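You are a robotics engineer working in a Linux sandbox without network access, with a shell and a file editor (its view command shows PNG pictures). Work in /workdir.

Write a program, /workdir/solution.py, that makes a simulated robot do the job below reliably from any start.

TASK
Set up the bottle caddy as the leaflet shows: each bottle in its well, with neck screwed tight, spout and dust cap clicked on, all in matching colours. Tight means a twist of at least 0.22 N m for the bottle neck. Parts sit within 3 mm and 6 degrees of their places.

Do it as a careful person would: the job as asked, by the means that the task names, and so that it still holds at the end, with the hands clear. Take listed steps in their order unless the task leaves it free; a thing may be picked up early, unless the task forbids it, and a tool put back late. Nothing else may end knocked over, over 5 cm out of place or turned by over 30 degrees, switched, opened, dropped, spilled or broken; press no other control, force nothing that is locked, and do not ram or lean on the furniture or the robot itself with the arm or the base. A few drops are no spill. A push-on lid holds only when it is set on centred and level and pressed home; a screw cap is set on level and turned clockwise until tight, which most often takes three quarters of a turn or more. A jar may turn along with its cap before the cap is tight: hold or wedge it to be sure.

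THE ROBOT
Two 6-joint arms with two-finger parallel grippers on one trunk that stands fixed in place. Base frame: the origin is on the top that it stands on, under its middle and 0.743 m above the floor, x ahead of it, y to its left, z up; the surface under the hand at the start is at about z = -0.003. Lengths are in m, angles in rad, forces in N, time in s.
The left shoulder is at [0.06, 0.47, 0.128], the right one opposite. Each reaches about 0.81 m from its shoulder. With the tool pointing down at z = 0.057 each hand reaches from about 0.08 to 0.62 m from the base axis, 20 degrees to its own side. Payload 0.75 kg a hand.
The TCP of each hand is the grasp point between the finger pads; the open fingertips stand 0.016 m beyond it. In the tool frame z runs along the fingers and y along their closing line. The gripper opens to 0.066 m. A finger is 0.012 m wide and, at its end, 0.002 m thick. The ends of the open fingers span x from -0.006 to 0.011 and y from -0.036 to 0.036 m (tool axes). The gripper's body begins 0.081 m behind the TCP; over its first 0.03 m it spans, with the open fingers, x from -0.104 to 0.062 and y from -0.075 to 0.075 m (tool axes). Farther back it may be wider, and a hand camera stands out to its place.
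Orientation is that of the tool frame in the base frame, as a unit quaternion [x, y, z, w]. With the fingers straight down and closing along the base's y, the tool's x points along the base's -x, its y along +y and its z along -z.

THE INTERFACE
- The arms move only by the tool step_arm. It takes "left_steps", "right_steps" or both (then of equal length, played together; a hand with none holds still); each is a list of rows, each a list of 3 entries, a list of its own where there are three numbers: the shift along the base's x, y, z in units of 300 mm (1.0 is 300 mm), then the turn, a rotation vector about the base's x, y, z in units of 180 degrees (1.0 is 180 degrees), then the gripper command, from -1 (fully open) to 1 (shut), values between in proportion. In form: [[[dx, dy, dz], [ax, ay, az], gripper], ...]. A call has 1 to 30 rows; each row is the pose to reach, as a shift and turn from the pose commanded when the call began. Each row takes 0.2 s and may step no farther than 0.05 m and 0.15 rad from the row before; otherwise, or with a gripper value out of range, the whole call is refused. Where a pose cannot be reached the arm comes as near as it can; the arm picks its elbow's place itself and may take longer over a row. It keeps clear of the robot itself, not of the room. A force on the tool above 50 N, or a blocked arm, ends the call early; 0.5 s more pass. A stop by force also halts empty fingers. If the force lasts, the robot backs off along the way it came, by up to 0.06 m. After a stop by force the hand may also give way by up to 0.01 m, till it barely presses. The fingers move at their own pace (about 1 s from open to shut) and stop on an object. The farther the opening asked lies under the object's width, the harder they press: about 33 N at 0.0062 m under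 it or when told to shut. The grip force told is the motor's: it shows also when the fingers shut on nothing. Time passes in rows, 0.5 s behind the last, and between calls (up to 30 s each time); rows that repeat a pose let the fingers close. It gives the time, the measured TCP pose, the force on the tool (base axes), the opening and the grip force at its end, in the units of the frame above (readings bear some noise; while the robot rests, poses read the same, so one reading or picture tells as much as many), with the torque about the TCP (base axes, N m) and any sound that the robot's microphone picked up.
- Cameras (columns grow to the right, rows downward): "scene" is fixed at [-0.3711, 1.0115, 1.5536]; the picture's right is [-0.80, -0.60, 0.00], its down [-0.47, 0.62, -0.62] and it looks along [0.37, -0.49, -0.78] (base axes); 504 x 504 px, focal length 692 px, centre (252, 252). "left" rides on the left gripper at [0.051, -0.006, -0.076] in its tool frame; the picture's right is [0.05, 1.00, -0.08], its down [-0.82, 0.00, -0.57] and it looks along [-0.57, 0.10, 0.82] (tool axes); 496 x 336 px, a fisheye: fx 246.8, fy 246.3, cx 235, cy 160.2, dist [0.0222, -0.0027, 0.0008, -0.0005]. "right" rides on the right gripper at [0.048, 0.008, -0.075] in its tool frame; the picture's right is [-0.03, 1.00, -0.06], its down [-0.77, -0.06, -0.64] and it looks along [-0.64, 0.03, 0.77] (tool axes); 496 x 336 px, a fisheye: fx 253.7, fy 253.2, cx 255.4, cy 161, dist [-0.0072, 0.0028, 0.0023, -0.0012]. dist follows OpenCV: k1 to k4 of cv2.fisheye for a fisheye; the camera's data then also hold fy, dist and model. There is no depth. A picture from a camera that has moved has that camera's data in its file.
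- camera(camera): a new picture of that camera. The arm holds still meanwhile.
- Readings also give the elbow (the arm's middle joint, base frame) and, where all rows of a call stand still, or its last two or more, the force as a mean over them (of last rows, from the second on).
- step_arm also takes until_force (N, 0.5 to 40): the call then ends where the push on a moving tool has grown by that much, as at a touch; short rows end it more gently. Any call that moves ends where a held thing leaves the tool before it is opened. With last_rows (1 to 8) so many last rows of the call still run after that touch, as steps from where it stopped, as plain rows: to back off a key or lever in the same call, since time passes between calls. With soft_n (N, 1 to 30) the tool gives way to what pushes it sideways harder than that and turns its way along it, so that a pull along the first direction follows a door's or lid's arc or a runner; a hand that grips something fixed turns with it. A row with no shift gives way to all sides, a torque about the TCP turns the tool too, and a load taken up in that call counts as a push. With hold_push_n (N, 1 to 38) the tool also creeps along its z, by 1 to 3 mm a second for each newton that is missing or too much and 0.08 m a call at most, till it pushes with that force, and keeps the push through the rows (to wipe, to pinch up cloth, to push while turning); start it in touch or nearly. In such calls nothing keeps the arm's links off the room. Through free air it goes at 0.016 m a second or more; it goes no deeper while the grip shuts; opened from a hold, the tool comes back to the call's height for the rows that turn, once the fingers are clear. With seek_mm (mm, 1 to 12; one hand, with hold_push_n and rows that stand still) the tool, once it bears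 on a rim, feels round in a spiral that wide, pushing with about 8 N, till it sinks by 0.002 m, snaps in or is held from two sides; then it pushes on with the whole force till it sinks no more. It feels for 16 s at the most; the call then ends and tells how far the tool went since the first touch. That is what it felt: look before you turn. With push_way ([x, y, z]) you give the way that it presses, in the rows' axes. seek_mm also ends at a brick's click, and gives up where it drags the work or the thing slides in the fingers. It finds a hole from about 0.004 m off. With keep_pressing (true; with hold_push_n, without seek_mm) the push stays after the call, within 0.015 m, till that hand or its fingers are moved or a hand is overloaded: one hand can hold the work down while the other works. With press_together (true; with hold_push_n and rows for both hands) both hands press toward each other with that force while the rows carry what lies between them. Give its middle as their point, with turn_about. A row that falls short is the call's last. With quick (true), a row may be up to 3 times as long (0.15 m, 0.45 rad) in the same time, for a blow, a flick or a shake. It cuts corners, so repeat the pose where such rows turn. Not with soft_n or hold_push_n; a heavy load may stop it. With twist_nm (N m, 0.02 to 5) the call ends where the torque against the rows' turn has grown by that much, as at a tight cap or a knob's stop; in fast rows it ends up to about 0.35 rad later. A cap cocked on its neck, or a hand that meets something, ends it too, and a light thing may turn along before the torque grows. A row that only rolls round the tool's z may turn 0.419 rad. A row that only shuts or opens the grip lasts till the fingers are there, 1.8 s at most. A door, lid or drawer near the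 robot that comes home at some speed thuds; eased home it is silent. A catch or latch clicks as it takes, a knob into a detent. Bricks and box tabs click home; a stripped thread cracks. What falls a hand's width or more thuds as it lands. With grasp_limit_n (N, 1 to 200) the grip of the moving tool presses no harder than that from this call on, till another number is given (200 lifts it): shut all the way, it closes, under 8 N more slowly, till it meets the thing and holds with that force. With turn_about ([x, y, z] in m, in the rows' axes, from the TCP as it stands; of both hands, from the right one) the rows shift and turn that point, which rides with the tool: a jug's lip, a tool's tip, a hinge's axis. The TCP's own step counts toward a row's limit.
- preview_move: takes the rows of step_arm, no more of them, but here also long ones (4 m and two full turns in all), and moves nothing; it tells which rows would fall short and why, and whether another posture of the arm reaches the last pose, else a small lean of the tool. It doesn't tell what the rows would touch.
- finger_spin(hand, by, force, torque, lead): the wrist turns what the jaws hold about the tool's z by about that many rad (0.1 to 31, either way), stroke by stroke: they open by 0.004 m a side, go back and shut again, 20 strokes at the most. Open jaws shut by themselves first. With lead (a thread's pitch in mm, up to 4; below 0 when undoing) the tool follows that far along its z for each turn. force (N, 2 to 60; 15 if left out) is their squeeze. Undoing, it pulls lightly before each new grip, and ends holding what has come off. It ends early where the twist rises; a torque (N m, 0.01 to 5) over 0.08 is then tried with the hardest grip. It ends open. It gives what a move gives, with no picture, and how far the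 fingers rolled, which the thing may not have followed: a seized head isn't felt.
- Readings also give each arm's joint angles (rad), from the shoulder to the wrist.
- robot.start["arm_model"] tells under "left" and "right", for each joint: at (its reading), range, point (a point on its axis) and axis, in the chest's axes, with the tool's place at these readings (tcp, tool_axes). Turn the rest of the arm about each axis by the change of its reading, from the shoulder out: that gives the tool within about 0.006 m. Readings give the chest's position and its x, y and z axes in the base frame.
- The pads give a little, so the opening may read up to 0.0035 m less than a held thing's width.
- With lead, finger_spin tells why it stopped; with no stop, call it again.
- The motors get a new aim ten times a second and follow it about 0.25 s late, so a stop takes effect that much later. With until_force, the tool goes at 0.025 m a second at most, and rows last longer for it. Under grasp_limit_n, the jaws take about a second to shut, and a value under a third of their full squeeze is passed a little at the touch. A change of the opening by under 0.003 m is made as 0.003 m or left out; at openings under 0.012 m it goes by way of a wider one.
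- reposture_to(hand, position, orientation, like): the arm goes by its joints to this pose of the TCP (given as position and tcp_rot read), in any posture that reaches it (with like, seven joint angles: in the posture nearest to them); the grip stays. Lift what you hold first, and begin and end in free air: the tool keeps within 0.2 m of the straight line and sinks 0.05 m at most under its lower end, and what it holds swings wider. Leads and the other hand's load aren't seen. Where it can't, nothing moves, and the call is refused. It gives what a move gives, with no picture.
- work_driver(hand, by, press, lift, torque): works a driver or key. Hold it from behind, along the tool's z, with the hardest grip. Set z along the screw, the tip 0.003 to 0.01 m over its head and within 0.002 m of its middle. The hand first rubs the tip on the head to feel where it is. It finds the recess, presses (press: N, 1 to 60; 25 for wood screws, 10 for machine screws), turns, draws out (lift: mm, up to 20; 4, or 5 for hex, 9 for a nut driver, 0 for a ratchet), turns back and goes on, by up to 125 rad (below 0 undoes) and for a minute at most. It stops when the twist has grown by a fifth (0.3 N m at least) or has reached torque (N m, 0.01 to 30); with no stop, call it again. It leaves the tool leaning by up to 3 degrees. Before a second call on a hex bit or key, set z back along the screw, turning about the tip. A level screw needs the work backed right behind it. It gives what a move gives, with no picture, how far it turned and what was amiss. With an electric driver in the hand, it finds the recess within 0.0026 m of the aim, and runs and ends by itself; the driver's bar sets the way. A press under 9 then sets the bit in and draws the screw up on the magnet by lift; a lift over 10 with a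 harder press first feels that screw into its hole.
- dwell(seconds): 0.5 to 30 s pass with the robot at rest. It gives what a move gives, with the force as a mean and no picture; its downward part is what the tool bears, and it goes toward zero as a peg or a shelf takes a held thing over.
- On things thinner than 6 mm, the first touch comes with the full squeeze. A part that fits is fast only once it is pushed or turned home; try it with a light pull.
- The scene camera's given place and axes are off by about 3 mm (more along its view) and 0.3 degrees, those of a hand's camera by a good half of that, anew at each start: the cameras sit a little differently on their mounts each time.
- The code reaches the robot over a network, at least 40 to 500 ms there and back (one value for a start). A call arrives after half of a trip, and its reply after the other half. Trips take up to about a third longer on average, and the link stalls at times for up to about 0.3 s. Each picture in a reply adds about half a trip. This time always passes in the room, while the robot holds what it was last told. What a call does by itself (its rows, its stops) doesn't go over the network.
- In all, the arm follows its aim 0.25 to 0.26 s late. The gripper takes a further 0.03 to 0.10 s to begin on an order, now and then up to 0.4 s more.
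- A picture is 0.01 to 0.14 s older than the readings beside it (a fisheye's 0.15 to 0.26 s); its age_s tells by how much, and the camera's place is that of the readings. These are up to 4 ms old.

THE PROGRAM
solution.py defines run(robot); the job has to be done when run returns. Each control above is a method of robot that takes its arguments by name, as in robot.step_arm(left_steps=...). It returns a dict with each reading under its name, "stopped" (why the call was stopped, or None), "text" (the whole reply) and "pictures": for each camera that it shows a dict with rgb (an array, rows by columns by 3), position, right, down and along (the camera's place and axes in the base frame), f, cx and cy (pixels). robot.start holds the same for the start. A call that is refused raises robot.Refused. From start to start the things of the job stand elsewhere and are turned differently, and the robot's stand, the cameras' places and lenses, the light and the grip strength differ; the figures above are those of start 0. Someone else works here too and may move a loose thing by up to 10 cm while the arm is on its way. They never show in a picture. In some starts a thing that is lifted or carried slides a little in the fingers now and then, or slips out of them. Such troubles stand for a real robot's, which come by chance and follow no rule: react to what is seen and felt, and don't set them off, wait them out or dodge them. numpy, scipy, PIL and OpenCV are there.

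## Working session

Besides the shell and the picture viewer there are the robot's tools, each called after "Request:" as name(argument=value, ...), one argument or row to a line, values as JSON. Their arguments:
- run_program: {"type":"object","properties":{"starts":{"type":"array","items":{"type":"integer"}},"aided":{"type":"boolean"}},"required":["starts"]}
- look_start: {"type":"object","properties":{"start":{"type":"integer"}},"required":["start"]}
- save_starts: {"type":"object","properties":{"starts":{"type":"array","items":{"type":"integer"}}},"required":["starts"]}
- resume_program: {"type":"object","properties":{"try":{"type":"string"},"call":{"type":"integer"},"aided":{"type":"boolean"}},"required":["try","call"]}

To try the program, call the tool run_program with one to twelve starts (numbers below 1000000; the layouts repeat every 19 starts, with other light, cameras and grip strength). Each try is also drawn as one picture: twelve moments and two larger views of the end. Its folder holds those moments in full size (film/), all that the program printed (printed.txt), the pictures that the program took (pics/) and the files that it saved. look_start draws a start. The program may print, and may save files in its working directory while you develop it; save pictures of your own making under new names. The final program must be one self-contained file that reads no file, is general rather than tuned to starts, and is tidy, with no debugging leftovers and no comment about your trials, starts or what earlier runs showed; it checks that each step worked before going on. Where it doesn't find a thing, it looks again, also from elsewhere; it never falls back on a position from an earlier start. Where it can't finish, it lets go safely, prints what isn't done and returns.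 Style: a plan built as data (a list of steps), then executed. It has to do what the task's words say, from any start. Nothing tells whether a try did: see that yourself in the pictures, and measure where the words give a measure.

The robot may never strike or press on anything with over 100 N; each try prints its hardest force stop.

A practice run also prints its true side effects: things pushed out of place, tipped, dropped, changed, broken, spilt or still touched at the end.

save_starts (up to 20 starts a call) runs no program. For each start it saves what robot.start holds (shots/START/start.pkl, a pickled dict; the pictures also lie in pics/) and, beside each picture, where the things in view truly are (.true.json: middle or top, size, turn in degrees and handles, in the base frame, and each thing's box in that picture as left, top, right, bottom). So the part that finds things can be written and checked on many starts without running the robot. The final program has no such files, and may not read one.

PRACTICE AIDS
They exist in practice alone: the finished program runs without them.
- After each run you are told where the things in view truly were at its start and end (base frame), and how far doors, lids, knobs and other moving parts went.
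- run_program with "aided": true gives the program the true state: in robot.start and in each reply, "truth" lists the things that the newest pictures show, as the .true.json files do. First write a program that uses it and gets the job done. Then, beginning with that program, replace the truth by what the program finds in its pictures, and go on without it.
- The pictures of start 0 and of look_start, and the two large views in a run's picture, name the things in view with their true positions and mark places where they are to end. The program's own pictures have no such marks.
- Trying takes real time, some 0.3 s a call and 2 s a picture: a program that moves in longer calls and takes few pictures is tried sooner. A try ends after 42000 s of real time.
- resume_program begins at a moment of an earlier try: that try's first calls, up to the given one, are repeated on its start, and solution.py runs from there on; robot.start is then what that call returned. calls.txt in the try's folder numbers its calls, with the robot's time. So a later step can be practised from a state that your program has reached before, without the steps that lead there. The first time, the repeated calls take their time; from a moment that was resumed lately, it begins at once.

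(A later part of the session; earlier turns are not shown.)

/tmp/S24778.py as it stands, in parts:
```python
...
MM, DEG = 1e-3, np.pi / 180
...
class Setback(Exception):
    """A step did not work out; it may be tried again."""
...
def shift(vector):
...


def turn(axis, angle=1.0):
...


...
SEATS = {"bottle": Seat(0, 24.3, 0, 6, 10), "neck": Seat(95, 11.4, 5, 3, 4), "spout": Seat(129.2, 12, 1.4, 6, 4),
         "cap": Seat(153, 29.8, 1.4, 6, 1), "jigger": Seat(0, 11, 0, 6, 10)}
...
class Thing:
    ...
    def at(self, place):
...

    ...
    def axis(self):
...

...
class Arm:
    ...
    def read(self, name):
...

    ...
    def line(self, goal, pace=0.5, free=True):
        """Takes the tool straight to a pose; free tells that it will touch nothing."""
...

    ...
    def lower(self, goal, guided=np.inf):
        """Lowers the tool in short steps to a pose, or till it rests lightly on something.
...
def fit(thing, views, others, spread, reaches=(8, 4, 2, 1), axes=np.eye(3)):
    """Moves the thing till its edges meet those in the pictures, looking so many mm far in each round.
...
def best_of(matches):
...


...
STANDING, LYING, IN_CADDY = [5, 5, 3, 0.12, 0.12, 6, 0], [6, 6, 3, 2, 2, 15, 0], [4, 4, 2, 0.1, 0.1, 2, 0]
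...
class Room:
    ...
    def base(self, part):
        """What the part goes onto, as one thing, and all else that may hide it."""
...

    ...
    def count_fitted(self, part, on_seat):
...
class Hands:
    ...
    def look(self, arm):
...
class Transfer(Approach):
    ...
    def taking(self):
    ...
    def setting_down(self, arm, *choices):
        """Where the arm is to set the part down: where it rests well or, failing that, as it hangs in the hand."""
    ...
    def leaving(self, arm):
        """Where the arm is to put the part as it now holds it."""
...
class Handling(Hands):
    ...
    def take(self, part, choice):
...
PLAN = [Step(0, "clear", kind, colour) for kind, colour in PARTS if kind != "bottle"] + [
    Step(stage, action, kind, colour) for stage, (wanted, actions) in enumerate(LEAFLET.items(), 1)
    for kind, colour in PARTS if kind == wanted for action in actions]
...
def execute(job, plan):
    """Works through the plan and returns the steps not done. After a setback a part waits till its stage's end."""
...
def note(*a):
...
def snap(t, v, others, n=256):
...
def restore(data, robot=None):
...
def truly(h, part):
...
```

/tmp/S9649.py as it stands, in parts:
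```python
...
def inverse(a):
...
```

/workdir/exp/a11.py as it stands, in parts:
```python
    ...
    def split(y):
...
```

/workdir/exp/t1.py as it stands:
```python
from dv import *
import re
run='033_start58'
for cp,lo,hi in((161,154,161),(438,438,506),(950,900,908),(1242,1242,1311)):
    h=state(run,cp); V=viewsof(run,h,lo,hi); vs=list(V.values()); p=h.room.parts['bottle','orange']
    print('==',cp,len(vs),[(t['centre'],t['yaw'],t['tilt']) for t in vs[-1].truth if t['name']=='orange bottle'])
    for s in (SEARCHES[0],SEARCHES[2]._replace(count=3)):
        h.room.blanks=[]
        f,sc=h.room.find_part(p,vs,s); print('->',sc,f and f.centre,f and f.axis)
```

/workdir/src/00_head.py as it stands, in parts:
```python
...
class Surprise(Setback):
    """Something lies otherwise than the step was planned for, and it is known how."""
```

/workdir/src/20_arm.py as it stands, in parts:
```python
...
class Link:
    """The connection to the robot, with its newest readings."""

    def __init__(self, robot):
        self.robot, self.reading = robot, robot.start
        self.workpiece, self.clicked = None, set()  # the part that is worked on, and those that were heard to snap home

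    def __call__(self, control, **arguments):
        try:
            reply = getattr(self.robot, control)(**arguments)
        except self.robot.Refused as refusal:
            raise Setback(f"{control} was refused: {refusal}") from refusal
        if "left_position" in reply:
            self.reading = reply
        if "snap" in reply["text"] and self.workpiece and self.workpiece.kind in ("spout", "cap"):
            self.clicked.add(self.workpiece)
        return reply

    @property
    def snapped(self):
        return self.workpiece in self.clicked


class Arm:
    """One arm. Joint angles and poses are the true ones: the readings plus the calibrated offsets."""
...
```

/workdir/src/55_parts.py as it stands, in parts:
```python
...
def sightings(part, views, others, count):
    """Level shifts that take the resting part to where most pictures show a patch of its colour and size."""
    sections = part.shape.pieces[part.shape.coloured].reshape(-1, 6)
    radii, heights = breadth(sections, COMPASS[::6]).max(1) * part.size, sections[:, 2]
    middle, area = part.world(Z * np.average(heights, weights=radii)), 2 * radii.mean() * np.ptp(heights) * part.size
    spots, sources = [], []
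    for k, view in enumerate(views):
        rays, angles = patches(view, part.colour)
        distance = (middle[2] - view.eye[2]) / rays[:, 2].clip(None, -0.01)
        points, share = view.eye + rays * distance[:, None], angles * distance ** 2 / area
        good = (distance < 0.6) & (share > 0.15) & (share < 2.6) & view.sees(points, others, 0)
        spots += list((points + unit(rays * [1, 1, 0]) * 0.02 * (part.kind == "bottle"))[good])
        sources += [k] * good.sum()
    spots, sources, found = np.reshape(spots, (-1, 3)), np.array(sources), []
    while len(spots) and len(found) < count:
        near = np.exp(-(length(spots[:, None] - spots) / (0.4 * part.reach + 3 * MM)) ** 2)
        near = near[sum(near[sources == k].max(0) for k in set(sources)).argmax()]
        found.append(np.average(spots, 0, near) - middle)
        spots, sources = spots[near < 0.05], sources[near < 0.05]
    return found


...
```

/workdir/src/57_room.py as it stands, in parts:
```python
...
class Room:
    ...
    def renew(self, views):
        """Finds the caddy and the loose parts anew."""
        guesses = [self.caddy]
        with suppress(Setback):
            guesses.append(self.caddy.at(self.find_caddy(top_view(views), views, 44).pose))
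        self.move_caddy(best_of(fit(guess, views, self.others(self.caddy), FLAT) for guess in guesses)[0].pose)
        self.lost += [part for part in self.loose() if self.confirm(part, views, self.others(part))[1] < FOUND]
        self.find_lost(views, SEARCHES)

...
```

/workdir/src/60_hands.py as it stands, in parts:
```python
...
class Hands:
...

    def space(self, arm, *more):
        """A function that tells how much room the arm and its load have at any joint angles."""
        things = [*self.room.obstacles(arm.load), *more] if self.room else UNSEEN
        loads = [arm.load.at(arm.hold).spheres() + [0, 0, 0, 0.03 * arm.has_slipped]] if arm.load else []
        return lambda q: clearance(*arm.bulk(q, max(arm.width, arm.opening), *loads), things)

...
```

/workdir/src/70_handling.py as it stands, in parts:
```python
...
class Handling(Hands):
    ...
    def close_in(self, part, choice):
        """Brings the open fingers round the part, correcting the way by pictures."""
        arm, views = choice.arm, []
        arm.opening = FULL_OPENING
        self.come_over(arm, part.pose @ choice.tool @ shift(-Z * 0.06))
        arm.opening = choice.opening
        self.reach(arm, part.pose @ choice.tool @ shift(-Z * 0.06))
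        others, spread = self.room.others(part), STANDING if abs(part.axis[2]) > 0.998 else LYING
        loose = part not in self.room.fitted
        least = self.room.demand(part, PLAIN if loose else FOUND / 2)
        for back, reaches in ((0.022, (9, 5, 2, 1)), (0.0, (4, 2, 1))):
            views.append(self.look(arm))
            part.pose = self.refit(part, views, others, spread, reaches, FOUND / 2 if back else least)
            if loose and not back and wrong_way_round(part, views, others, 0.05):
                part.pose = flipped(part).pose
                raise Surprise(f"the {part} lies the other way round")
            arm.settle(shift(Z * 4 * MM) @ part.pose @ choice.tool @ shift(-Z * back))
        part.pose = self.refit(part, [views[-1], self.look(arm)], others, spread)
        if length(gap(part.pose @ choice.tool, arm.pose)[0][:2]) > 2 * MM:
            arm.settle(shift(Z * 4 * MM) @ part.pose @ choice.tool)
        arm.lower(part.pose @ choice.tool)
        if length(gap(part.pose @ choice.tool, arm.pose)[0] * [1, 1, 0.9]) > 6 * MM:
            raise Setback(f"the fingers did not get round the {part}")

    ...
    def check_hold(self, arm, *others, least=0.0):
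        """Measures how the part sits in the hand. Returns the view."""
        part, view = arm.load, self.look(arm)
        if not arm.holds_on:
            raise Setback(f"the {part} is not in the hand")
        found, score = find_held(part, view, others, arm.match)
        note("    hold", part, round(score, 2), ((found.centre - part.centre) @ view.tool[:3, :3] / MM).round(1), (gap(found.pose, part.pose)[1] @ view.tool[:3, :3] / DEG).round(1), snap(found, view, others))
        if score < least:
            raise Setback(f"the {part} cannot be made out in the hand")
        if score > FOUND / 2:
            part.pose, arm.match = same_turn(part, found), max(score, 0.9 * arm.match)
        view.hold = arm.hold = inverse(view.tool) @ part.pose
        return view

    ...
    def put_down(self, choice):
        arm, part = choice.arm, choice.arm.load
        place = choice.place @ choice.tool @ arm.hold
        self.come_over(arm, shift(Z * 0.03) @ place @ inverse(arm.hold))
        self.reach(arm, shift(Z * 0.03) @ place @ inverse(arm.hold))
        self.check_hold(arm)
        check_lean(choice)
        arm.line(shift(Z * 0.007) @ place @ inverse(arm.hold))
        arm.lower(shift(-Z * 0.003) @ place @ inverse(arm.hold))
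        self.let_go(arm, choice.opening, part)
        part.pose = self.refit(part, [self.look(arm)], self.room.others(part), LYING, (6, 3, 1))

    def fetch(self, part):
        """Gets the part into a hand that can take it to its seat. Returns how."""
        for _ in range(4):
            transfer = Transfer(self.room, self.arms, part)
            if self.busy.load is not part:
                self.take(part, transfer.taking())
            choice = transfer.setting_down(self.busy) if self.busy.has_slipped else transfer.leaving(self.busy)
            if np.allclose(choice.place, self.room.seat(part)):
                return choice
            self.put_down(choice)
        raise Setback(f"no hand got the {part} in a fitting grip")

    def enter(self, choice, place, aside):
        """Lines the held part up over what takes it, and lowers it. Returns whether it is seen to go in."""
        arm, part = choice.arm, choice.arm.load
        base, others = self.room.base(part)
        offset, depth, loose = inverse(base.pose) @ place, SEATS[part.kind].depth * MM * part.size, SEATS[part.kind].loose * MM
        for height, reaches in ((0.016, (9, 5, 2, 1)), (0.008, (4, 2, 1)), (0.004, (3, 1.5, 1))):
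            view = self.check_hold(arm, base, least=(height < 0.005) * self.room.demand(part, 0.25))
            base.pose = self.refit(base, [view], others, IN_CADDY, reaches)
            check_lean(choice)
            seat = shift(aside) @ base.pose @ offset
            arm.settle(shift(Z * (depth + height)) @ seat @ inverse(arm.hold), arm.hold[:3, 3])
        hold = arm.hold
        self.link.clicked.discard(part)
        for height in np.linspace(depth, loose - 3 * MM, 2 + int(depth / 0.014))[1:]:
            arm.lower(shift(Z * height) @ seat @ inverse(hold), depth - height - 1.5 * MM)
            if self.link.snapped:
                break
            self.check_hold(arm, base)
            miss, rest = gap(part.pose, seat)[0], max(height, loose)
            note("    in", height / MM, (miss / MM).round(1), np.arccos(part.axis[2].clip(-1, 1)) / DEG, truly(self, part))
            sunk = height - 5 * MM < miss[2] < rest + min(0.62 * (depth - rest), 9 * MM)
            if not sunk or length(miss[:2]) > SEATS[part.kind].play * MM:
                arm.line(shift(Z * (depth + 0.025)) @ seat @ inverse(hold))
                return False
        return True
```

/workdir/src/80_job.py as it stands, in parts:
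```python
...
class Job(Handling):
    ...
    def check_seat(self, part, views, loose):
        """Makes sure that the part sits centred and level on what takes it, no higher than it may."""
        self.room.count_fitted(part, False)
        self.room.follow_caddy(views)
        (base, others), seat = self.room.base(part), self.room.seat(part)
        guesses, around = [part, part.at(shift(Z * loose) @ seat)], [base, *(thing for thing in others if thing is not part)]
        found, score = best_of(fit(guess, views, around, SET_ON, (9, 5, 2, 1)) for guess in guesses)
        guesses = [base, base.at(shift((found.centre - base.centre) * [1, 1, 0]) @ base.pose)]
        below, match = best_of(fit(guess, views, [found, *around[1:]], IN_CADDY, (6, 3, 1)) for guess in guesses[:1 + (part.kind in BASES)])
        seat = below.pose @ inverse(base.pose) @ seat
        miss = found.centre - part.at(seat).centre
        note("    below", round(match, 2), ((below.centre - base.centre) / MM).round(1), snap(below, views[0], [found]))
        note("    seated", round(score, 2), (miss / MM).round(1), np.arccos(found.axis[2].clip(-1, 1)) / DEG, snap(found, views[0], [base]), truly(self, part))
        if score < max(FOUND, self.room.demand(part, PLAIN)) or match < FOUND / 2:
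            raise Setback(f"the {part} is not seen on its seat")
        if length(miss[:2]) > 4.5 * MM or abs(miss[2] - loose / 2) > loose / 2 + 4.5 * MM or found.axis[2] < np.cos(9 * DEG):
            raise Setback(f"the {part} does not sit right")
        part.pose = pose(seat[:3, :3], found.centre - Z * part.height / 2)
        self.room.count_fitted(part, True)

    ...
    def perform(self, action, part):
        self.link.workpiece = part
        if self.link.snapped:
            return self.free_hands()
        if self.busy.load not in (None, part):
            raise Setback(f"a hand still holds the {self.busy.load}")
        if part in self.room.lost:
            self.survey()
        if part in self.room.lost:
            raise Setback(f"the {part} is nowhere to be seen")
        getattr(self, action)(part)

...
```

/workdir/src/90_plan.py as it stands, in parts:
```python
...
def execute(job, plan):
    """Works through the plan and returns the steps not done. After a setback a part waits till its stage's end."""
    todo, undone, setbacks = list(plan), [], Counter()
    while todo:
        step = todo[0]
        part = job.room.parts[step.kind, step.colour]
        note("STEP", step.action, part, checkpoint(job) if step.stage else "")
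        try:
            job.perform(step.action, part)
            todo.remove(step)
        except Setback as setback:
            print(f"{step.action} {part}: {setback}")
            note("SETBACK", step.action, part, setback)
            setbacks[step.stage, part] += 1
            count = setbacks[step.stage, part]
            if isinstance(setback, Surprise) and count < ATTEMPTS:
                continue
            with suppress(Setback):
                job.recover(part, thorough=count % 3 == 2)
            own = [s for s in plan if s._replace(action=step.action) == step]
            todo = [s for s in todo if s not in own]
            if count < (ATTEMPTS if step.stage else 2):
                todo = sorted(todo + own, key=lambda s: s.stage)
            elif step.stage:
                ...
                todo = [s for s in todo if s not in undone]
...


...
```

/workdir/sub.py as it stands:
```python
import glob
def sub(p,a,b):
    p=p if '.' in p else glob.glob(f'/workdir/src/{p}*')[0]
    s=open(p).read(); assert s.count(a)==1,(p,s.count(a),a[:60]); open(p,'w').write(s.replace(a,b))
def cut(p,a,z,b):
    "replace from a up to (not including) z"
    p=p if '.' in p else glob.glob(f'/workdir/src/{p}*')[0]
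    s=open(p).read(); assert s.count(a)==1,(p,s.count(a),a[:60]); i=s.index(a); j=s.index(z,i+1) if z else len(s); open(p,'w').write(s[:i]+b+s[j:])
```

```bash
cd /workdir && cat > /tmp/e.py <<'E'
from sub import *
sub('55','0.02 * (part.kind == "bottle"))[good])','0.02 * (part.kind == "bottle") * abs(part.axis[2]))[good])')
sub('70','''            raise Setback(f"the {part} is not in the hand")
''','''            raise Setback(f"the {part} is not in the hand")
        if part.kind == "bottle":  # its sides lie flat on the pads
            part.pose = view.tool @ turn(np.cross(arm.hold[:3, :3] @ arm.hold[1, :3].round(), Y)) @ arm.hold
''')
sub('70','arm.line(shift(Z * 0.007) @ place','arm.line(shift(Z * 0.014) @ place')
sub('70','''        arm, views = choice.arm, []
''','''        if self.carrier:
            raise Setback(f"a hand still holds the {self.carrier.load}")
        arm, views = choice.arm, []
''')
sub('70','''            if self.busy.load is not part:
                self.take(part, transfer.taking())
            choice = transfer.setting_down(self.busy) if self.busy.has_slipped else transfer.leaving(self.busy)
''','''            if all(arm.load is not part for arm in self.arms):
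                self.take(part, transfer.taking())
            choice = (transfer.setting_down if self.carrier.has_slipped else transfer.leaving)(self.carrier)
''')
sub('60','''    def space(self''','''    @property
    def carrier(self):
        """The arm that holds a part, if any."""
        return next((arm for arm in self.arms if arm.load), None)

    def space(self''')
sub('80','''        if self.busy.load not in (None, part):
            raise Setback(f"a hand still holds the {self.busy.load}")
''','')
sub('80','''        self.room.count_fitted(part, False)
        if thorough:''','''        if self.carrier:
            raise Setback(f"the {self.carrier.load} could not be set down")
        self.room.count_fitted(part, False)
        if thorough:''')
sub('70','''    def enter(self''','''    def has_caught(self, arm, base, others):
        """Lifts a neck a little. If the bottle comes along, the thread has caught, and both are lowered again."""
        tool = arm.pose
        arm.line(shift(Z * 0.009) @ tool, 0.2, free=False)
        view = self.look(arm)
        guesses = [base, base.at(view.tool @ inverse(tool) @ base.pose)]
        found, _ = best_of(fit(guess, [view], others, IN_CADDY, (6, 3, 1)) for guess in guesses)
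        note("    caught?", _, ((found.centre - base.centre) / MM).round(1), ((view.tool - tool)[:3, 3] / MM).round(1), snap(found, view, others), truly(self, arm.load))
        caught = (found.centre - base.centre)[2] > (view.tool - tool)[2, 3] / 2
        if caught:
            arm.lower(tool)
        return caught

    def enter(self''')
sub('70','''play * MM:
''','''play * MM:
                if part.kind == "neck" and self.has_caught(arm, base, others):
                    break
''')
sub('00','''and it is known how."""
''','''and it is known how."""


MISHAPS = (Setback, ValueError, IndexError, cv2.error)  # the latter arise where pictures show too little to compute with
''')
sub('90','''        except Setback as setback:
            print(f"{step''','''        except MISHAPS as setback:
            print(f"{step''')
sub('90','''part, setback)
''','''part, setback, "" if isinstance(setback, Setback) else traceback.format_exc())
''')
sub('90','with suppress(Setback):','with suppress(*MISHAPS):')
sub('90','''    except Setback as setback:
        print(setback)''','''    except MISHAPS as setback:
        note(traceback.format_exc())
        print(setback)''')
E
PYTHONPATH=. python3 /tmp/e.py; sed -i 's/,(950,900,908),(1242,1242,1311))/)/; s/for s in (SEARCHES\[0\],SEARCHES\[2\]._replace(count=3))/for s in (SEARCHES[2]._replace(count=3),)/' exp/t1.py; ./py exp/t1.py | cut -c1-120
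```

```text
== 161 3 [([0.072, 0.223, 0.02], 117.0, 90)]
[0]        orange bottle 0 [0.0798 0.2325 0.0489] 3 0.1937
[0]        orange bottle 0 [0.2878 0.0515 0.0408] 2 0.1415
[0]        orange bottle 0 [0.228  0.3702 0.0456] 1 0.1145
[0]        orange bottle 0 [0.0781 0.2314 0.0171] 3 0.7704
[0]     lettered end orange bottle -3.57
-> 0.7704169584898072 [0.0632 0.2241 0.0172] [-0.8969 -0.4421  0.0069]
== 438 33 [([0.072, 0.223, 0.02], 117.0, 90)]
[0]        orange bottle 0 [0.1708 0.0355 0.0464] 0 0
[0]        orange bottle 0 [ 0.1809 -0.424   0.0463] 0 0
[0]        orange bottle 0 [0.0676 0.2305 0.0487] 6 0.122
[0]        orange bottle 0 [0.0779 0.2313 0.0185] 7 0.7267
[0]     lettered end orange bottle -9.85
-> 0.7267313976486698 [0.0631 0.2239 0.0184] [-0.8962 -0.4437 -0.0079]
```

```bash
cd /workdir && grep "STEP insert .* neck" runs/033_start44/notes.txt; cat > exp/res2.py <<'E'
RUN, CALL, COUNT = "033_start44", 0, 5
def experiment(robot):
    global ASIDES
    SEATS["neck"] = SEATS["neck"]._replace(play=0)
    ASIDES = np.vstack([[0.008, 0, 0], ASIDES])
    h = restore(open(f"/workdir/runs/{RUN}/state_{CALL}.pkl", "rb").read(), robot)
    line = [l for l in open(f"/workdir/runs/{RUN}/notes.txt") if l.strip().endswith(f"checkpoint {CALL}")][-1].split()
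    k = next(i for i, s in enumerate(PLAN) if s.stage and [s.action, s.colour, s.kind] == line[2:5])
    print(execute(h, PLAN[k:k + COUNT]))
E
c=$(grep "STEP insert orange neck" runs/033_start44/notes.txt | head -1 | awk '{print $NF}'); sed -i "s/\"033_start44\", 0,/\"033_start44\", $c,/" exp/res2.py; python3 build.py exp/res2.py; head -1 exp/res2.py
```

```text
[352] STEP insert green neck checkpoint 352
[435] STEP insert orange neck checkpoint 435
[569] STEP insert red neck checkpoint 569
[662] STEP insert yellow neck checkpoint 662
2080 lines
RUN, CALL, COUNT = "033_start44", 435, 5
```

Request:
resume_program(
  try="033_start44",
  call=435,
  aided=true,
)

```text
start 44: the program ran to its end; ended at 1439 s after 351 calls; force stops 0; side effects: none; picture: runs/034_start44/film.png
truly, at the start (base frame, m): lime bottle middle [0.363, 0.411, 0.048], turned -93.0 degrees; orange bottle middle [0.407, -0.06, 0.048], turned -1.0 degrees; hibiscus bottle middle [0.595, 0.303, 0.048], turned -165.0 degrees; agave bottle middle [0.437, 0.124, 0.048], turned 127.0 degrees; copper jigger middle [0.188, 0.26, 0.039], turned -2.0 degrees; bottle neck middle [0.238, 0.075, 0.019], turned -148.0 degrees; pour spout middle [0.472, -0.477, 0.009], turned 34.0 degrees; dust cap middle [0.39, 0.334, 0.005], turned -152.0 degrees; bottle neck middle [0.118, -0.349, 0.019], turned 171.0 degrees; pour spout middle [0.376, -0.457, 0.009], turned -72.0 degrees; dust cap middle [0.293, 0.218, 0.018], turned -155.0 degrees; bottle neck middle [0.094, -0.231, 0.019], turned 101.0 degrees; pour spout middle [0.252, -0.301, 0.009], turned -116.0 degrees; dust cap middle [0.463, 0.417, 0.005], turned 33.0 degrees; bottle neck middle [0.161, -0.079, 0.019],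 turned 16.0 degrees; pour spout middle [0.513, -0.342, 0.009], turned -60.0 degrees
truly, at the end (base frame, m): lime bottle middle [0.337, 0.128, 0.066], turned 172.0 degrees; orange bottle middle [0.328, 0.054, 0.066], turned 82.0 degrees; hibiscus bottle middle [0.318, -0.021, 0.066], turned 81.0 degrees; agave bottle middle [0.309, -0.094, 0.066], turned 173.0 degrees; copper jigger middle [0.188, 0.26, 0.039], turned -2.0 degrees; bottle neck middle [0.337, 0.128, 0.128], turned 101.0 degrees; pour spout middle [0.472, -0.477, 0.009], turned 34.0 degrees; dust cap middle [0.39, 0.334, 0.005], turned -152.0 degrees; bottle neck middle [0.328, 0.054, 0.128], turned 163.0 degrees; dust cap middle [0.463, 0.262, 0.005], turned 2.0 degrees; bottle neck middle [0.318, -0.021, 0.128], turned 142.0 degrees; pour spout middle [0.252, -0.301, 0.009], turned -116.0 degrees; dust cap middle [0.463, 0.417, 0.005], turned 33.0 degrees; bottle neck middle [0.309, -0.094, 0.134], turned 23.0 degrees; pour spout middle [0.513, -0.342, 0.009], turned -60.0 degrees; dust cap middle [0.172, 0.143, 0.005], turned 143.0 degrees
[]
```

```bash
cd /workdir && grep "caught\|\] *in \|SETBACK\|STEP\|seated" runs/034_start44/notes.txt | sed 's/  */ /g' | cut -c1-200
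```

```text
[0] STEP insert orange neck checkpoint 0
[42] in 2 [1.5 1.4 8.3] 1.067 ([('bottle', [326, 55, 66], 0), ('neck', [335, 55, 139], 0)], array([342.7, 54.4, 138.4]))
[45] caught? 0.7673 [ 0.3 -0.2 -0.4] [ 1.4 -1.7 5.4] #11 ([('bottle', [326, 55, 66], 0), ('neck', [336, 54, 144], 1)], array([344.3, 52.7, 144.2]))
[68] in 2 [-0.6 0.9 11.5] 0.6497 ([('bottle', [326, 55, 66], 0), ('neck', [325, 55, 142], 0)], array([332.6, 53.7, 141.4]))
[71] caught? 0.7932 [-0. 0.1 -0.1] [-0.1 -1.7 11.9] #19 ([('bottle', [326, 55, 66], 0), ('neck', [325, 53, 153], 0)], array([332.6, 52.2, 153.4]))
[93] in 2 [0.9 2. 3.8] 0.2408 ([('bottle', [327, 56, 66], 1), ('neck', [328, 57, 134], 1)], array([335.3, 55.5, 133.5]))
[96] caught? 0.825 [ 1.9 -0.3 6.6] [ 0.2 -0.8 5.5] #27 ([('bottle', [327, 55, 72], 1), ('neck', [328, 56, 140], 1)], array([335.5, 55. , 139.3]))
[104] seated 0.72 [ 0.2 -0.6 3.6] 1.806 #29 ([('bottle', [327, 55, 66], 0), ('neck', [327, 55, 134], 0)], array([335. , 55.6, 133.5]))
[104] STEP tighten orange neck checkpoint 104
[149] seated 0.73 [-0.4 0.2 -1.1] 0.8598 #36 ([('bottle', [328, 54, 66], 0), ('neck', [328, 54, 128], 0)], array([334.7, 50.8, 126.2]))
[149] STEP insert red neck checkpoint 149
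[194] in 2 [-0.6 2.2 10. ] 1.268 ([('bottle', [318, -20, 66], 1), ('neck', [325, -18, 139], 1)], array([332.4, -20.8, 139.7]))
[197] caught? 0.8166 [ 0.4 -0.2 -0.2] [-1.9 -0.6 10.5] #48 ([('bottle', [318, -21, 66], 0), ('neck', [324, -18, 150], 2)], array([330.7, -21.2, 150.3]))
[218] in 2 [0.3 1.3 5.1] 2.176 ([('bottle', [318, -20, 66], 1), ('neck', [318, -19, 134], 1)], array([325.2, -22.2, 134.5]))
[221] caught? 0.7845 [0.4 0.3 8.2] [ 0. -0.5 7.6] #56 ([('bottle', [318, -20, 74], 1), ('neck', [318, -20, 141], 1)], array([325.2, -22.3, 142.3]))
[229] seated 0.65 [ 0.1 -0.7 5.5] 1.886 #58 ([('bottle', [319, -20, 66], 0), ('neck', [319, -20, 134], 0)], array([325.2, -22.2, 134.6]))
[229] STEP tighten red neck checkpoint 229
[272] seated 0.75 [-0.1 -0.2 0.6] 1.185 #65 ([('bottle', [318, -21, 66], 0), ('neck', [318, -21, 128], 0)], array([325.3, -22.9, 128.2]))
[272] STEP insert yellow neck checkpoint 272
[313] in 2 [-0.6 1.3 9.6] 2.162 ([('bottle', [308, -95, 66], 0), ('neck', [316, -94, 139], 0)], array([322.5, -96.6, 139. ]))
[316] caught? 0.8421 [-0.3 -0.1 -0.1] [-1.4 -1.6 8.5] #77 ([('bottle', [308, -95, 66], 0), ('neck', [314, -95, 147], 0)], array([321.4, -97.9, 147.5]))
[339] in 2 [1.1 0.9 4.4] 1.958 ([('bottle', [309, -94, 66], 0), ('neck', [309, -94, 134], 0)], array([315.7, -96.9, 134.2]))
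[342] caught? 0.8319 [ 0.9 0.5 12.4] [-0.3 -0.3 12. ] #85 ([('bottle', [309, -94, 78], 0), ('neck', [309, -94, 146], 0)], array([315.9, -96.8, 146.6]))
[351] seated 0.67 [ 0.1 -0.8 5.2] 1.716 #87 ([('bottle', [309, -94, 66], 0), ('neck', [309, -94, 134], 0)], array([315.7, -96.7, 133.9]))
```

```bash
cd /workdir && python3 build.py
```

```text
2069 lines
```

Request:
run_program(
  starts=[58,38,47,100,101,102,103,104,105,106],
  aided=true,
)

```text
start 58: the program ran to its end; ended at 2333 s after 1611 calls; force stops 0; side effects: none; picture: runs/035_start58/film.png
truly, at the start (base frame, m): lime bottle middle [0.464, 0.365, 0.047], turned -28.0 degrees; orange bottle middle [0.284, 0.222, 0.02], turned -96.0 degrees; hibiscus bottle middle [0.46, 0.147, 0.047], turned -166.0 degrees; agave bottle middle [0.409, 0.063, 0.047], turned 81.0 degrees; copper jigger middle [0.177, 0.031, 0.037], turned -11.0 degrees; bottle neck middle [0.54, -0.393, 0.019], turned 142.0 degrees; pour spout middle [0.337, -0.531, 0.008], turned 174.0 degrees; dust cap middle [0.184, 0.293, 0.004], turned 9.0 degrees; bottle neck middle [0.186, -0.434, 0.019], turned 110.0 degrees; pour spout middle [0.43, -0.183, 0.008], turned 9.0 degrees; dust cap middle [0.535, 0.453, 0.004], turned 165.0 degrees; bottle neck middle [0.137, -0.089, 0.019], turned 19.0 degrees; pour spout middle [0.292, -0.484, 0.008], turned 24.0 degrees; dust cap middle [0.596, 0.357, 0.004], turned 75.0 degrees; bottle neck middle [0.187, -0.202, 0.019], turned -73.0 degrees; pour spout middle [0.379, -0.338, 0.021], turned 162.0 degrees
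truly, at the end (base frame, m): lime bottle middle [0.32, 0.116, 0.064], turned -7.0 degrees; orange bottle middle [0.311, 0.044, 0.064], turned 173.0 degrees; hibiscus bottle middle [0.302, -0.028, 0.064], turned 173.0 degrees; agave bottle middle [0.294, -0.1, 0.064], turned -7.0 degrees; copper jigger middle [0.286, -0.168, 0.054], turned 26.0 degrees; bottle neck middle [0.32, 0.116, 0.124], turned 15.0 degrees; pour spout middle [0.32, 0.116, 0.16], turned -151.0 degrees; dust cap middle [0.32, 0.116, 0.173], turned 179.0 degrees; bottle neck middle [0.311, 0.044, 0.124], turned -39.0 degrees; pour spout middle [0.311, 0.044, 0.16], turned 178.0 degrees; dust cap middle [0.311, 0.044, 0.173], turned 119.0 degrees; bottle neck middle [0.302, -0.028, 0.124], turned -82.0 degrees; pour spout middle [0.302, -0.028, 0.16], turned -98.0 degrees; dust cap middle [0.302, -0.028, 0.173], turned 123.0 degrees; bottle neck middle [0.294, -0.1, 0.124], turned 77.0 degrees; pour spout middle [0.294, -0.1, 0.16], turned -89.0 degrees
insert orange bottle: the orange bottle is not seen on its seat
insert yellow spout: the right hand has met something
insert yellow spout: the right hand has met something
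insert orange cap: the orange cap does not go in
The caddy is set up.

start 38: the program ran to its end; ended at 2251 s after 1457 calls; force stops 0; side effects: none; picture: runs/035_start38/film.png
truly, at the start (base frame, m): lime bottle middle [0.436, 0.065, 0.051], turned 85.0 degrees; orange bottle middle [0.33, 0.37, 0.051], turned -161.0 degrees; hibiscus bottle middle [0.445, 0.364, 0.051], turned -136.0 degrees; agave bottle middle [0.391, 0.244, 0.051], turned -57.0 degrees; copper jigger middle [0.186, -0.244, 0.04], turned 82.0 degrees; bottle neck middle [0.235, -0.508, 0.02], turned 48.0 degrees; pour spout middle [0.509, -0.292, 0.009], turned -11.0 degrees; dust cap middle [0.347, 0.467, 0.004], turned 94.0 degrees; bottle neck middle [0.222, -0.303, 0.02], turned -142.0 degrees; pour spout middle [0.395, -0.142, 0.009], turned 1.0 degrees; dust cap middle [0.16, 0.051, 0.004], turned -116.0 degrees; bottle neck middle [0.423, -0.019, 0.02], turned 168.0 degrees; pour spout middle [0.301, -0.305, 0.009], turned -14.0 degrees; bottle neck middle [0.172, -0.09, 0.02], turned -154.0 degrees; pour spout middle [0.439, -0.491, 0.009], turned -19.0 degrees; dust cap middle [0.406, 0.486, 0.004], turned -166.0 degrees
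truly, at the end (base frame, m): lime bottle middle [0.322, 0.15, 0.069], turned 179.0 degrees; orange bottle middle [0.32, 0.071, 0.069], turned 89.0 degrees; hibiscus bottle middle [0.317, -0.008, 0.069], turned 179.0 degrees; agave bottle middle [0.316, -0.087, 0.069], turned -1.0 degrees; copper jigger middle [0.315, -0.161, 0.058], turned -17.0 degrees; bottle neck middle [0.322, 0.15, 0.135], turned 11.0 degrees; pour spout middle [0.322, 0.15, 0.173], turned -149.0 degrees; dust cap middle [0.322, 0.15, 0.188], turned 170.0 degrees; bottle neck middle [0.32, 0.071, 0.135], turned -132.0 degrees; pour spout middle [0.32, 0.071, 0.173], turned -52.0 degrees; dust cap middle [0.32, 0.071, 0.188], turned 170.0 degrees; bottle neck middle [0.317, -0.008, 0.135], turned -134.0 degrees; pour spout middle [0.317, -0.008, 0.173], turned -92.0 degrees; dust cap middle [0.317, -0.008, 0.188], turned -160.0 degrees; bottle neck middle [0.316, -0.087, 0.135], turned -36.0 degrees; pour spout middle [0.316, -0.087, 0.173], turned -69.0 degrees
The caddy is set up.

start 47: the program ran to its end; ended at 2184 s after 1521 calls; force stops 0; side effects: none; picture: runs/035_start47/film.png
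truly, at the start (base frame, m): lime bottle middle [0.112, -0.014, 0.046], turned 100.0 degrees; orange bottle middle [0.369, 0.26, 0.046], turned 118.0 degrees; hibiscus bottle middle [0.342, 0.464, 0.046], turned -1.0 degrees; agave bottle middle [0.46, 0.43, 0.046], turned 14.0 degrees; copper jigger middle [0.456, -0.035, 0.035], turned 3.0 degrees; bottle neck middle [0.05, -0.322, 0.015], turned 45.0 degrees; pour spout middle [0.483, -0.427, 0.003], turned -95.0 degrees; dust cap middle [0.227, 0.019, -0.001], turned 173.0 degrees; bottle neck middle [0.154, -0.156, 0.015], turned -94.0 degrees; pour spout middle [0.498, -0.256, 0.003], turned -62.0 degrees; dust cap middle [0.596, 0.313, -0.001], turned 52.0 degrees; bottle neck middle [0.165, -0.268, 0.015], turned -97.0 degrees; pour spout middle [0.457, -0.495, 0.003], turned -94.0 degrees; dust cap middle [0.494, 0.159, -0.001], turned -22.0 degrees; bottle neck middle [0.203, -0.536, 0.015], turned -67.0 degrees; pour spout middle [0.495, -0.314, 0.003], turned -14.0 degrees
truly, at the end (base frame, m): lime bottle middle [0.33, 0.116, 0.064], turned -9.0 degrees; orange bottle middle [0.317, 0.036, 0.064], turned 171.0 degrees; hibiscus bottle middle [0.304, -0.043, 0.064], turned -99.0 degrees; agave bottle middle [0.292, -0.122, 0.064], turned 171.0 degrees; copper jigger middle [0.281, -0.196, 0.054], turned 35.0 degrees; bottle neck middle [0.33, 0.116, 0.131], turned 101.0 degrees; pour spout middle [0.33, 0.116, 0.17], turned -118.0 degrees; dust cap middle [0.33, 0.116, 0.185], turned 179.0 degrees; pour spout middle [0.317, 0.036, 0.17], turned -170.0 degrees; dust cap middle [0.317, 0.036, 0.185], turned 147.0 degrees; bottle neck middle [0.304, -0.043, 0.131], turned 55.0 degrees; pour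 spout middle [0.304, -0.043, 0.17], turned 165.0 degrees; dust cap middle [0.304, -0.043, 0.185], turned 134.0 degrees; bottle neck middle [0.292, -0.122, 0.131], turned 25.0 degrees; pour spout middle [0.292, -0.122, 0.17], turned -30.0 degrees; dust cap middle [0.292, -0.122, 0.185], turned -179.0 degrees
insert yellow bottle: the walnut caddy is not where it should be
insert orange spout: the orange bottle is not where it should be
The caddy is set up.

start 100: the program ran to its end; ended at 2610 s after 1617 calls; force stops 0; side effects: none; picture: runs/035_start100/film.png
truly, at the start (base frame, m): lime bottle middle [0.119, 0.331, 0.049], turned -111.0 degrees; orange bottle middle [0.337, 0.284, 0.049], turned 173.0 degrees; hibiscus bottle middle [0.344, -0.366, 0.049], turned -41.0 degrees; agave bottle middle [0.352, 0.453, 0.049], turned 154.0 degrees; copper jigger middle [0.461, 0.402, 0.039], turned 38.0 degrees; bottle neck middle [0.413, -0.16, 0.02], turned -30.0 degrees; pour spout middle [0.349, -0.3, 0.009], turned 100.0 degrees; dust cap middle [0.24, 0.227, 0.005], turned 144.0 degrees; bottle neck middle [0.213, -0.451, 0.02], turned -4.0 degrees; pour spout middle [0.555, -0.258, 0.009], turned -41.0 degrees; dust cap middle [0.329, 0.372, 0.005], turned 77.0 degrees; bottle neck middle [0.561, -0.466, 0.02], turned -75.0 degrees; pour spout middle [0.351, -0.464, 0.009], turned -64.0 degrees; dust cap middle [0.438, 0.216, 0.005], turned 131.0 degrees; bottle neck middle [0.172, -0.083, 0.02], turned 40.0 degrees; pour spout middle [0.25, -0.268, 0.009], turned 2.0 degrees
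truly, at the end (base frame, m): lime bottle middle [0.339, 0.148, 0.066], turned -4.0 degrees; orange bottle middle [0.336, 0.073, 0.066], turned 87.0 degrees; hibiscus bottle middle [0.332, -0.001, 0.066], turned 177.0 degrees; agave bottle middle [0.328, -0.075, 0.066], turned 177.0 degrees; copper jigger middle [0.325, -0.143, 0.056], turned 56.0 degrees; bottle neck middle [0.339, 0.148, 0.128], turned -7.0 degrees; pour spout middle [0.339, 0.148, 0.164], turned -155.0 degrees; dust cap middle [0.339, 0.148, 0.178], turned -130.0 degrees; bottle neck middle [0.336, 0.073, 0.128], turned 22.0 degrees; pour spout middle [0.336, 0.073, 0.164], turned -168.0 degrees; dust cap middle [0.336, 0.073, 0.178], turned -99.0 degrees; bottle neck middle [0.332, -0.001, 0.128], turned 149.0 degrees; pour spout middle [0.332, -0.001, 0.164], turned -102.0 degrees; dust cap middle [0.332, -0.001, 0.178], turned 115.0 degrees; bottle neck middle [0.328, -0.075, 0.128], turned 168.0 degrees; pour spout middle [0.328, -0.075, 0.164], turned -46.0 degrees
clear yellow cap: the left arm did not get there: stopped in row 9 (left hand): the held thing left the tool; the commanded pose is now the measured one
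insert orange cap: the orange cap is not where it should be
insert red cap: the red cap does not go in
The caddy is set up.

start 101: the program ran to its end; ended at 2526 s after 1747 calls; force stops 0; side effects: none; picture: runs/035_start101/film.png
truly, at the start (base frame, m): lime bottle middle [0.363, 0.411, 0.048], turned -93.0 degrees; orange bottle middle [0.407, -0.06, 0.048], turned -1.0 degrees; hibiscus bottle middle [0.595, 0.303, 0.048], turned -165.0 degrees; agave bottle middle [0.437, 0.124, 0.048], turned 127.0 degrees; copper jigger middle [0.188, 0.26, 0.039], turned -2.0 degrees; bottle neck middle [0.238, 0.075, 0.019], turned -148.0 degrees; pour spout middle [0.472, -0.477, 0.009], turned 34.0 degrees; dust cap middle [0.39, 0.334, 0.005], turned -152.0 degrees; bottle neck middle [0.118, -0.349, 0.019], turned 171.0 degrees; pour spout middle [0.376, -0.457, 0.009], turned -72.0 degrees; dust cap middle [0.293, 0.218, 0.018], turned -155.0 degrees; bottle neck middle [0.094, -0.231, 0.019], turned 101.0 degrees; pour spout middle [0.252, -0.301, 0.009], turned -116.0 degrees; dust cap middle [0.463, 0.417, 0.005], turned 33.0 degrees; bottle neck middle [0.161, -0.079, 0.019], turned 16.0 degrees; pour spout middle [0.513, -0.342, 0.009], turned -60.0 degrees
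truly, at the end (base frame, m): lime bottle middle [0.335, 0.129, 0.066], turned 173.0 degrees; orange bottle middle [0.326, 0.055, 0.066], turned -7.0 degrees; hibiscus bottle middle [0.317, -0.019, 0.066], turned 83.0 degrees; agave bottle middle [0.308, -0.093, 0.066], turned 173.0 degrees; copper jigger middle [0.3, -0.163, 0.056], turned 114.0 degrees; bottle neck middle [0.335, 0.129, 0.128], turned -89.0 degrees; pour spout middle [0.335, 0.129, 0.164], turned -121.0 degrees; dust cap middle [0.335, 0.129, 0.178], turned -155.0 degrees; bottle neck middle [0.326, 0.055, 0.128], turned 163.0 degrees; pour spout middle [0.326, 0.055, 0.164], turned -73.0 degrees; dust cap middle [0.326, 0.055, 0.178], turned -165.0 degrees; bottle neck middle [0.317, -0.019, 0.128], turned -126.0 degrees; pour spout middle [0.317, -0.019, 0.164], turned -28.0 degrees; dust cap middle [0.317, -0.019, 0.178], turned 146.0 degrees; bottle neck middle [0.308, -0.093, 0.128], turned 15.0 degrees; pour spout middle [0.308, -0.093, 0.164], turned -171.0 degrees
insert red neck: the red bottle is not where it should be
insert yellow neck: the yellow bottle is not where it should be
insert red neck: the red bottle is not where it should be
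The caddy is set up.

start 102: the program ran to its end; ended at 2250 s after 1634 calls; force stops 0; side effects: none; picture: runs/035_start102/film.png
truly, at the start (base frame, m): lime bottle middle [0.513, 0.413, 0.055], turned 174.0 degrees; orange bottle middle [0.44, 0.028, 0.055], turned -134.0 degrees; hibiscus bottle middle [0.401, 0.335, 0.055], turned 18.0 degrees; agave bottle middle [0.339, -0.333, 0.055], turned -91.0 degrees; copper jigger middle [0.059, 0.212, 0.044], turned 147.0 degrees; bottle neck middle [0.13, 0.046, 0.023], turned -70.0 degrees; pour spout middle [0.329, -0.426, 0.011], turned 20.0 degrees; dust cap middle [0.37, 0.508, 0.006], turned 179.0 degrees; bottle neck middle [0.183, -0.336, 0.023], turned -167.0 degrees; pour spout middle [0.386, -0.21, 0.011], turned -41.0 degrees; dust cap middle [0.23, 0.221, 0.006], turned 119.0 degrees; bottle neck middle [0.198, -0.102, 0.023], turned 137.0 degrees; pour spout middle [0.263, -0.419, 0.011], turned -141.0 degrees; dust cap middle [0.307, 0.402, 0.006], turned 53.0 degrees; bottle neck middle [0.565, -0.28, 0.023], turned 58.0 degrees; pour spout middle [0.271, -0.318, 0.011], turned -3.0 degrees
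truly, at the end (base frame, m): orange bottle middle [0.313, 0.087, 0.075], turned 177.0 degrees; hibiscus bottle middle [0.308, 0.003, 0.075], turned -4.0 degrees; agave bottle middle [0.304, -0.081, 0.075], turned -93.0 degrees; copper jigger middle [0.3, -0.16, 0.064], turned 149.0 degrees; bottle neck middle [0.316, 0.171, 0.145], turned -63.0 degrees; pour spout middle [0.316, 0.171, 0.186], turned -44.0 degrees; dust cap middle [0.316, 0.171, 0.202], turned -176.0 degrees; bottle neck middle [0.313, 0.087, 0.145], turned -93.0 degrees; pour spout middle [0.313, 0.087, 0.186], turned -160.0 degrees; dust cap middle [0.313, 0.087, 0.202], turned -173.0 degrees; bottle neck middle [0.308, 0.003, 0.145], turned 152.0 degrees; pour spout middle [0.308, 0.003, 0.186], turned 73.0 degrees; dust cap middle [0.308, 0.003, 0.202], turned 136.0 degrees; bottle neck middle [0.304, -0.081, 0.145], turned 104.0 degrees; pour spout middle [0.304, -0.081, 0.186], turned -37.0 degrees; dust cap middle [0.304, -0.081, 0.202], turned 138.0 degrees
insert green spout: the green spout is not where it should be
insert red spout: the red bottle is not where it should be
The caddy is set up.

start 103: the program ran to its end; ended at 2529 s after 1639 calls; force stops 0; side effects: none; picture: runs/035_start103/film.png
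truly, at the start (base frame, m): lime bottle middle [0.47, 0.2, 0.043], turned 28.0 degrees; orange bottle middle [0.422, 0.431, 0.043], turned 33.0 degrees; hibiscus bottle middle [0.436, -0.133, 0.043], turned 142.0 degrees; agave bottle middle [0.204, 0.336, 0.043], turned -172.0 degrees; copper jigger middle [0.484, 0.333, 0.033], turned -66.0 degrees; bottle neck middle [0.334, -0.52, 0.014], turned 163.0 degrees; pour spout middle [0.189, -0.301, 0.003], turned -165.0 degrees; dust cap middle [0.436, 0.039, -0.001], turned 150.0 degrees; bottle neck middle [0.337, -0.371, 0.014], turned 142.0 degrees; pour spout middle [0.245, -0.491, 0.003], turned -93.0 degrees; dust cap middle [0.2, 0.194, -0.001], turned 105.0 degrees; bottle neck middle [0.148, -0.045, 0.014], turned -89.0 degrees; pour spout middle [0.189, -0.403, 0.003], turned -27.0 degrees; dust cap middle [0.399, 0.217, -0.001], turned 156.0 degrees; bottle neck middle [0.554, -0.354, 0.014], turned -157.0 degrees; pour spout middle [0.54, -0.269, 0.003], turned 150.0 degrees
truly, at the end (base frame, m): lime bottle middle [0.352, 0.085, 0.06], turned -96.0 degrees; orange bottle middle [0.344, 0.01, 0.06], turned -6.0 degrees; hibiscus bottle middle [0.335, -0.065, 0.06], turned 174.0 degrees; agave bottle middle [0.326, -0.14, 0.06], turned -6.0 degrees; copper jigger middle [0.318, -0.21, 0.05], turned 50.0 degrees; bottle neck middle [0.352, 0.085, 0.123], turned -118.0 degrees; pour spout middle [0.352, 0.085, 0.16], turned -162.0 degrees; dust cap middle [0.352, 0.085, 0.174], turned 27.0 degrees; bottle neck middle [0.344, 0.01, 0.123], turned 52.0 degrees; pour spout middle [0.344, 0.01, 0.16], turned -151.0 degrees; dust cap middle [0.344, 0.01, 0.174], turned 77.0 degrees; bottle neck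 middle [0.335, -0.065, 0.123], turned 58.0 degrees; pour spout middle [0.335, -0.065, 0.16], turned -179.0 degrees; dust cap middle [0.335, -0.065, 0.174], turned 59.0 degrees; bottle neck middle [0.326, -0.14, 0.123], turned -116.0 degrees; pour spout middle [0.326, -0.14, 0.16], turned -89.0 degrees
insert red neck: the right arm did not get there: stopped in row 6 (right hand): the held thing left the tool; the commanded pose is now the measured one
insert orange cap: the left arm did not get there: stopped in row 7 (left hand): the held thing left the tool; the commanded pose is now the measured one
The caddy is set up.

start 104: the program ran to its end; ended at 2248 s after 1541 calls; force stops 0; side effects: none; picture: runs/035_start104/film.png
truly, at the start (base frame, m): lime bottle middle [0.112, -0.014, 0.046], turned 100.0 degrees; orange bottle middle [0.369, 0.26, 0.046], turned 118.0 degrees; hibiscus bottle middle [0.342, 0.464, 0.046], turned -1.0 degrees; agave bottle middle [0.46, 0.43, 0.046], turned 14.0 degrees; copper jigger middle [0.456, -0.035, 0.035], turned 3.0 degrees; bottle neck middle [0.05, -0.322, 0.015], turned 45.0 degrees; pour spout middle [0.483, -0.427, 0.003], turned -95.0 degrees; dust cap middle [0.227, 0.018, -0.001], turned 173.0 degrees; bottle neck middle [0.154, -0.156, 0.015], turned -94.0 degrees; pour spout middle [0.498, -0.256, 0.003], turned -62.0 degrees; dust cap middle [0.595, 0.313, -0.001], turned 52.0 degrees; bottle neck middle [0.165, -0.268, 0.015], turned -97.0 degrees; pour spout middle [0.457, -0.495, 0.003], turned -94.0 degrees; dust cap middle [0.494, 0.159, -0.001], turned -22.0 degrees; bottle neck middle [0.203, -0.536, 0.015], turned -67.0 degrees; pour spout middle [0.495, -0.314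, 0.003], turned -14.0 degrees
truly, at the end (base frame, m): lime bottle middle [0.332, 0.116, 0.064], turned -9.0 degrees; orange bottle middle [0.32, 0.036, 0.064], turned -9.0 degrees; hibiscus bottle middle [0.306, -0.041, 0.064], turned -99.0 degrees; agave bottle middle [0.293, -0.122, 0.064], turned 171.0 degrees; copper jigger middle [0.28, -0.196, 0.054], turned 156.0 degrees; bottle neck middle [0.332, 0.116, 0.131], turned 96.0 degrees; pour spout middle [0.332, 0.116, 0.17], turned -123.0 degrees; dust cap middle [0.332, 0.116, 0.185], turned 165.0 degrees; bottle neck middle [0.32, 0.036, 0.131], turned -116.0 degrees; pour spout middle [0.32, 0.036, 0.17], turned -77.0 degrees; dust cap middle [0.32, 0.036, 0.185], turned 179.0 degrees; bottle neck middle [0.306, -0.041, 0.131], turned -94.0 degrees; pour spout middle [0.306, -0.041, 0.17], turned -39.0 degrees; dust cap middle [0.306, -0.041, 0.185], turned 134.0 degrees; bottle neck middle [0.293, -0.122, 0.131], turned 31.0 degrees; pour spout middle [0.293, -0.122, 0.17], turned -47.0 degrees
insert red spout: the red spout is not where it should be
insert copper jigger: the right arm did not get there: stopped in row 10 (right hand): the held thing left the tool; the commanded pose is now the measured one
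The caddy is set up.

start 105: the program ran to its end; ended at 1913 s after 1434 calls; force stops 0; side effects: none; picture: runs/035_start105/film.png
truly, at the start (base frame, m): lime bottle middle [0.144, 0.354, 0.047], turned 106.0 degrees; orange bottle middle [0.438, -0.021, 0.047], turned -101.0 degrees; hibiscus bottle middle [0.464, 0.424, 0.047], turned -50.0 degrees; agave bottle middle [0.332, 0.369, 0.047], turned 91.0 degrees; copper jigger middle [0.125, -0.104, 0.037], turned 171.0 degrees; bottle neck middle [0.286, -0.454, 0.015], turned 8.0 degrees; pour spout middle [0.168, -0.299, 0.003], turned -107.0 degrees; dust cap middle [0.44, 0.327, -0.001], turned 122.0 degrees; bottle neck middle [0.272, -0.285, 0.015], turned -27.0 degrees; pour spout middle [0.382, -0.22, 0.003], turned 117.0 degrees; dust cap middle [0.151, 0.092, -0.001], turned -135.0 degrees; bottle neck middle [0.358, -0.326, 0.015], turned -132.0 degrees; pour spout middle [0.352, -0.464, 0.003], turned 88.0 degrees; dust cap middle [0.491, 0.342, -0.001], turned 138.0 degrees; bottle neck middle [0.582, -0.204, 0.015], turned -67.0 degrees; pour spout middle [0.413, 0.108, 0.003], turned -155.0 degrees
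truly, at the end (base frame, m): lime bottle middle [0.313, 0.182, 0.067], turned -88.0 degrees; orange bottle middle [0.316, 0.099, 0.067], turned -88.0 degrees; hibiscus bottle middle [0.318, 0.015, 0.067], turned -178.0 degrees; agave bottle middle [0.319, -0.068, 0.067], turned -88.0 degrees; copper jigger middle [0.322, -0.145, 0.056], turned 68.0 degrees; bottle neck middle [0.313, 0.182, 0.136], turned -98.0 degrees; pour spout middle [0.313, 0.182, 0.177], turned -142.0 degrees; dust cap middle [0.313, 0.182, 0.192], turned 145.0 degrees; bottle neck middle [0.316, 0.099, 0.136], turned -142.0 degrees; pour spout middle [0.316, 0.099, 0.177], turned -160.0 degrees; dust cap middle [0.316, 0.099, 0.192], turned 158.0 degrees; bottle neck middle [0.318, 0.015, 0.136], turned 24.0 degrees; pour spout middle [0.318, 0.015, 0.177], turned 172.0 degrees; dust cap middle [0.318, 0.015, 0.192], turned 158.0 degrees; bottle neck middle [0.319, -0.068, 0.136], turned 61.0 degrees; pour spout middle [0.319, -0.068, 0.177], turned -180.0 degrees
The caddy is set up.

start 106: the program ran to its end; ended at 2394 s after 1713 calls; force stops 0; side effects: none; picture: runs/035_start106/film.png
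truly, at the start (base frame, m): lime bottle middle [0.353, 0.315, 0.05], turned -75.0 degrees; orange bottle middle [0.308, 0.409, 0.05], turned 73.0 degrees; hibiscus bottle middle [0.436, 0.143, 0.05], turned 117.0 degrees; agave bottle middle [0.635, 0.354, 0.05], turned 97.0 degrees; copper jigger middle [0.061, -0.32, 0.04], turned 81.0 degrees; bottle neck middle [0.555, -0.28, 0.02], turned -168.0 degrees; pour spout middle [0.501, -0.395, 0.009], turned -86.0 degrees; dust cap middle [0.147, 0.242, 0.005], turned -148.0 degrees; bottle neck middle [0.355, -0.318, 0.02], turned 64.0 degrees; pour spout middle [0.442, -0.153, 0.01], turned -130.0 degrees; dust cap middle [0.451, 0.26, 0.005], turned 103.0 degrees; bottle neck middle [0.026, -0.109, 0.02], turned 128.0 degrees; pour spout middle [0.456, -0.494, 0.009], turned -25.0 degrees; dust cap middle [0.29, 0.325, 0.005], turned 114.0 degrees; bottle neck middle [0.276, -0.332, 0.02], turned 5.0 degrees; pour spout middle [0.437, 0.031, 0.01], turned -66.0 degrees
truly, at the end (base frame, m): lime bottle middle [0.329, 0.127, 0.067], turned -8.0 degrees; orange bottle middle [0.319, 0.052, 0.067], turned -98.0 degrees; hibiscus bottle middle [0.31, -0.022, 0.067], turned 172.0 degrees; agave bottle middle [0.3, -0.098, 0.067], turned -8.0 degrees; copper jigger middle [0.29, -0.167, 0.057], turned 172.0 degrees; bottle neck middle [0.329, 0.127, 0.13], turned -37.0 degrees; pour spout middle [0.329, 0.127, 0.168], turned -45.0 degrees; dust cap middle [0.329, 0.127, 0.181], turned 74.0 degrees; bottle neck middle [0.319, 0.052, 0.13], turned -87.0 degrees; pour spout middle [0.319, 0.052, 0.168], turned -29.0 degrees; dust cap middle [0.319, 0.052, 0.181], turned -151.0 degrees; bottle neck middle [0.31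, -0.022, 0.13], turned -59.0 degrees; pour spout middle [0.31, -0.022, 0.168], turned -35.0 degrees; dust cap middle [0.31, -0.022, 0.181], turned 134.0 degrees; bottle neck middle [0.3, -0.098, 0.13], turned 54.0 degrees; pour spout middle [0.3, -0.098, 0.167], turned 148.0 degrees
insert yellow bottle: the yellow bottle is not seen on its seat
insert yellow neck: the right arm did not get there: stopped in row 7 (right hand): the held thing left the tool; the commanded pose is now the measured one
insert green spout: the green spout is not where it should be
insert copper jigger: there is no room to handle the copper jigger
insert copper jigger: the copper jigger has swung in the fingers
The caddy is set up.
```

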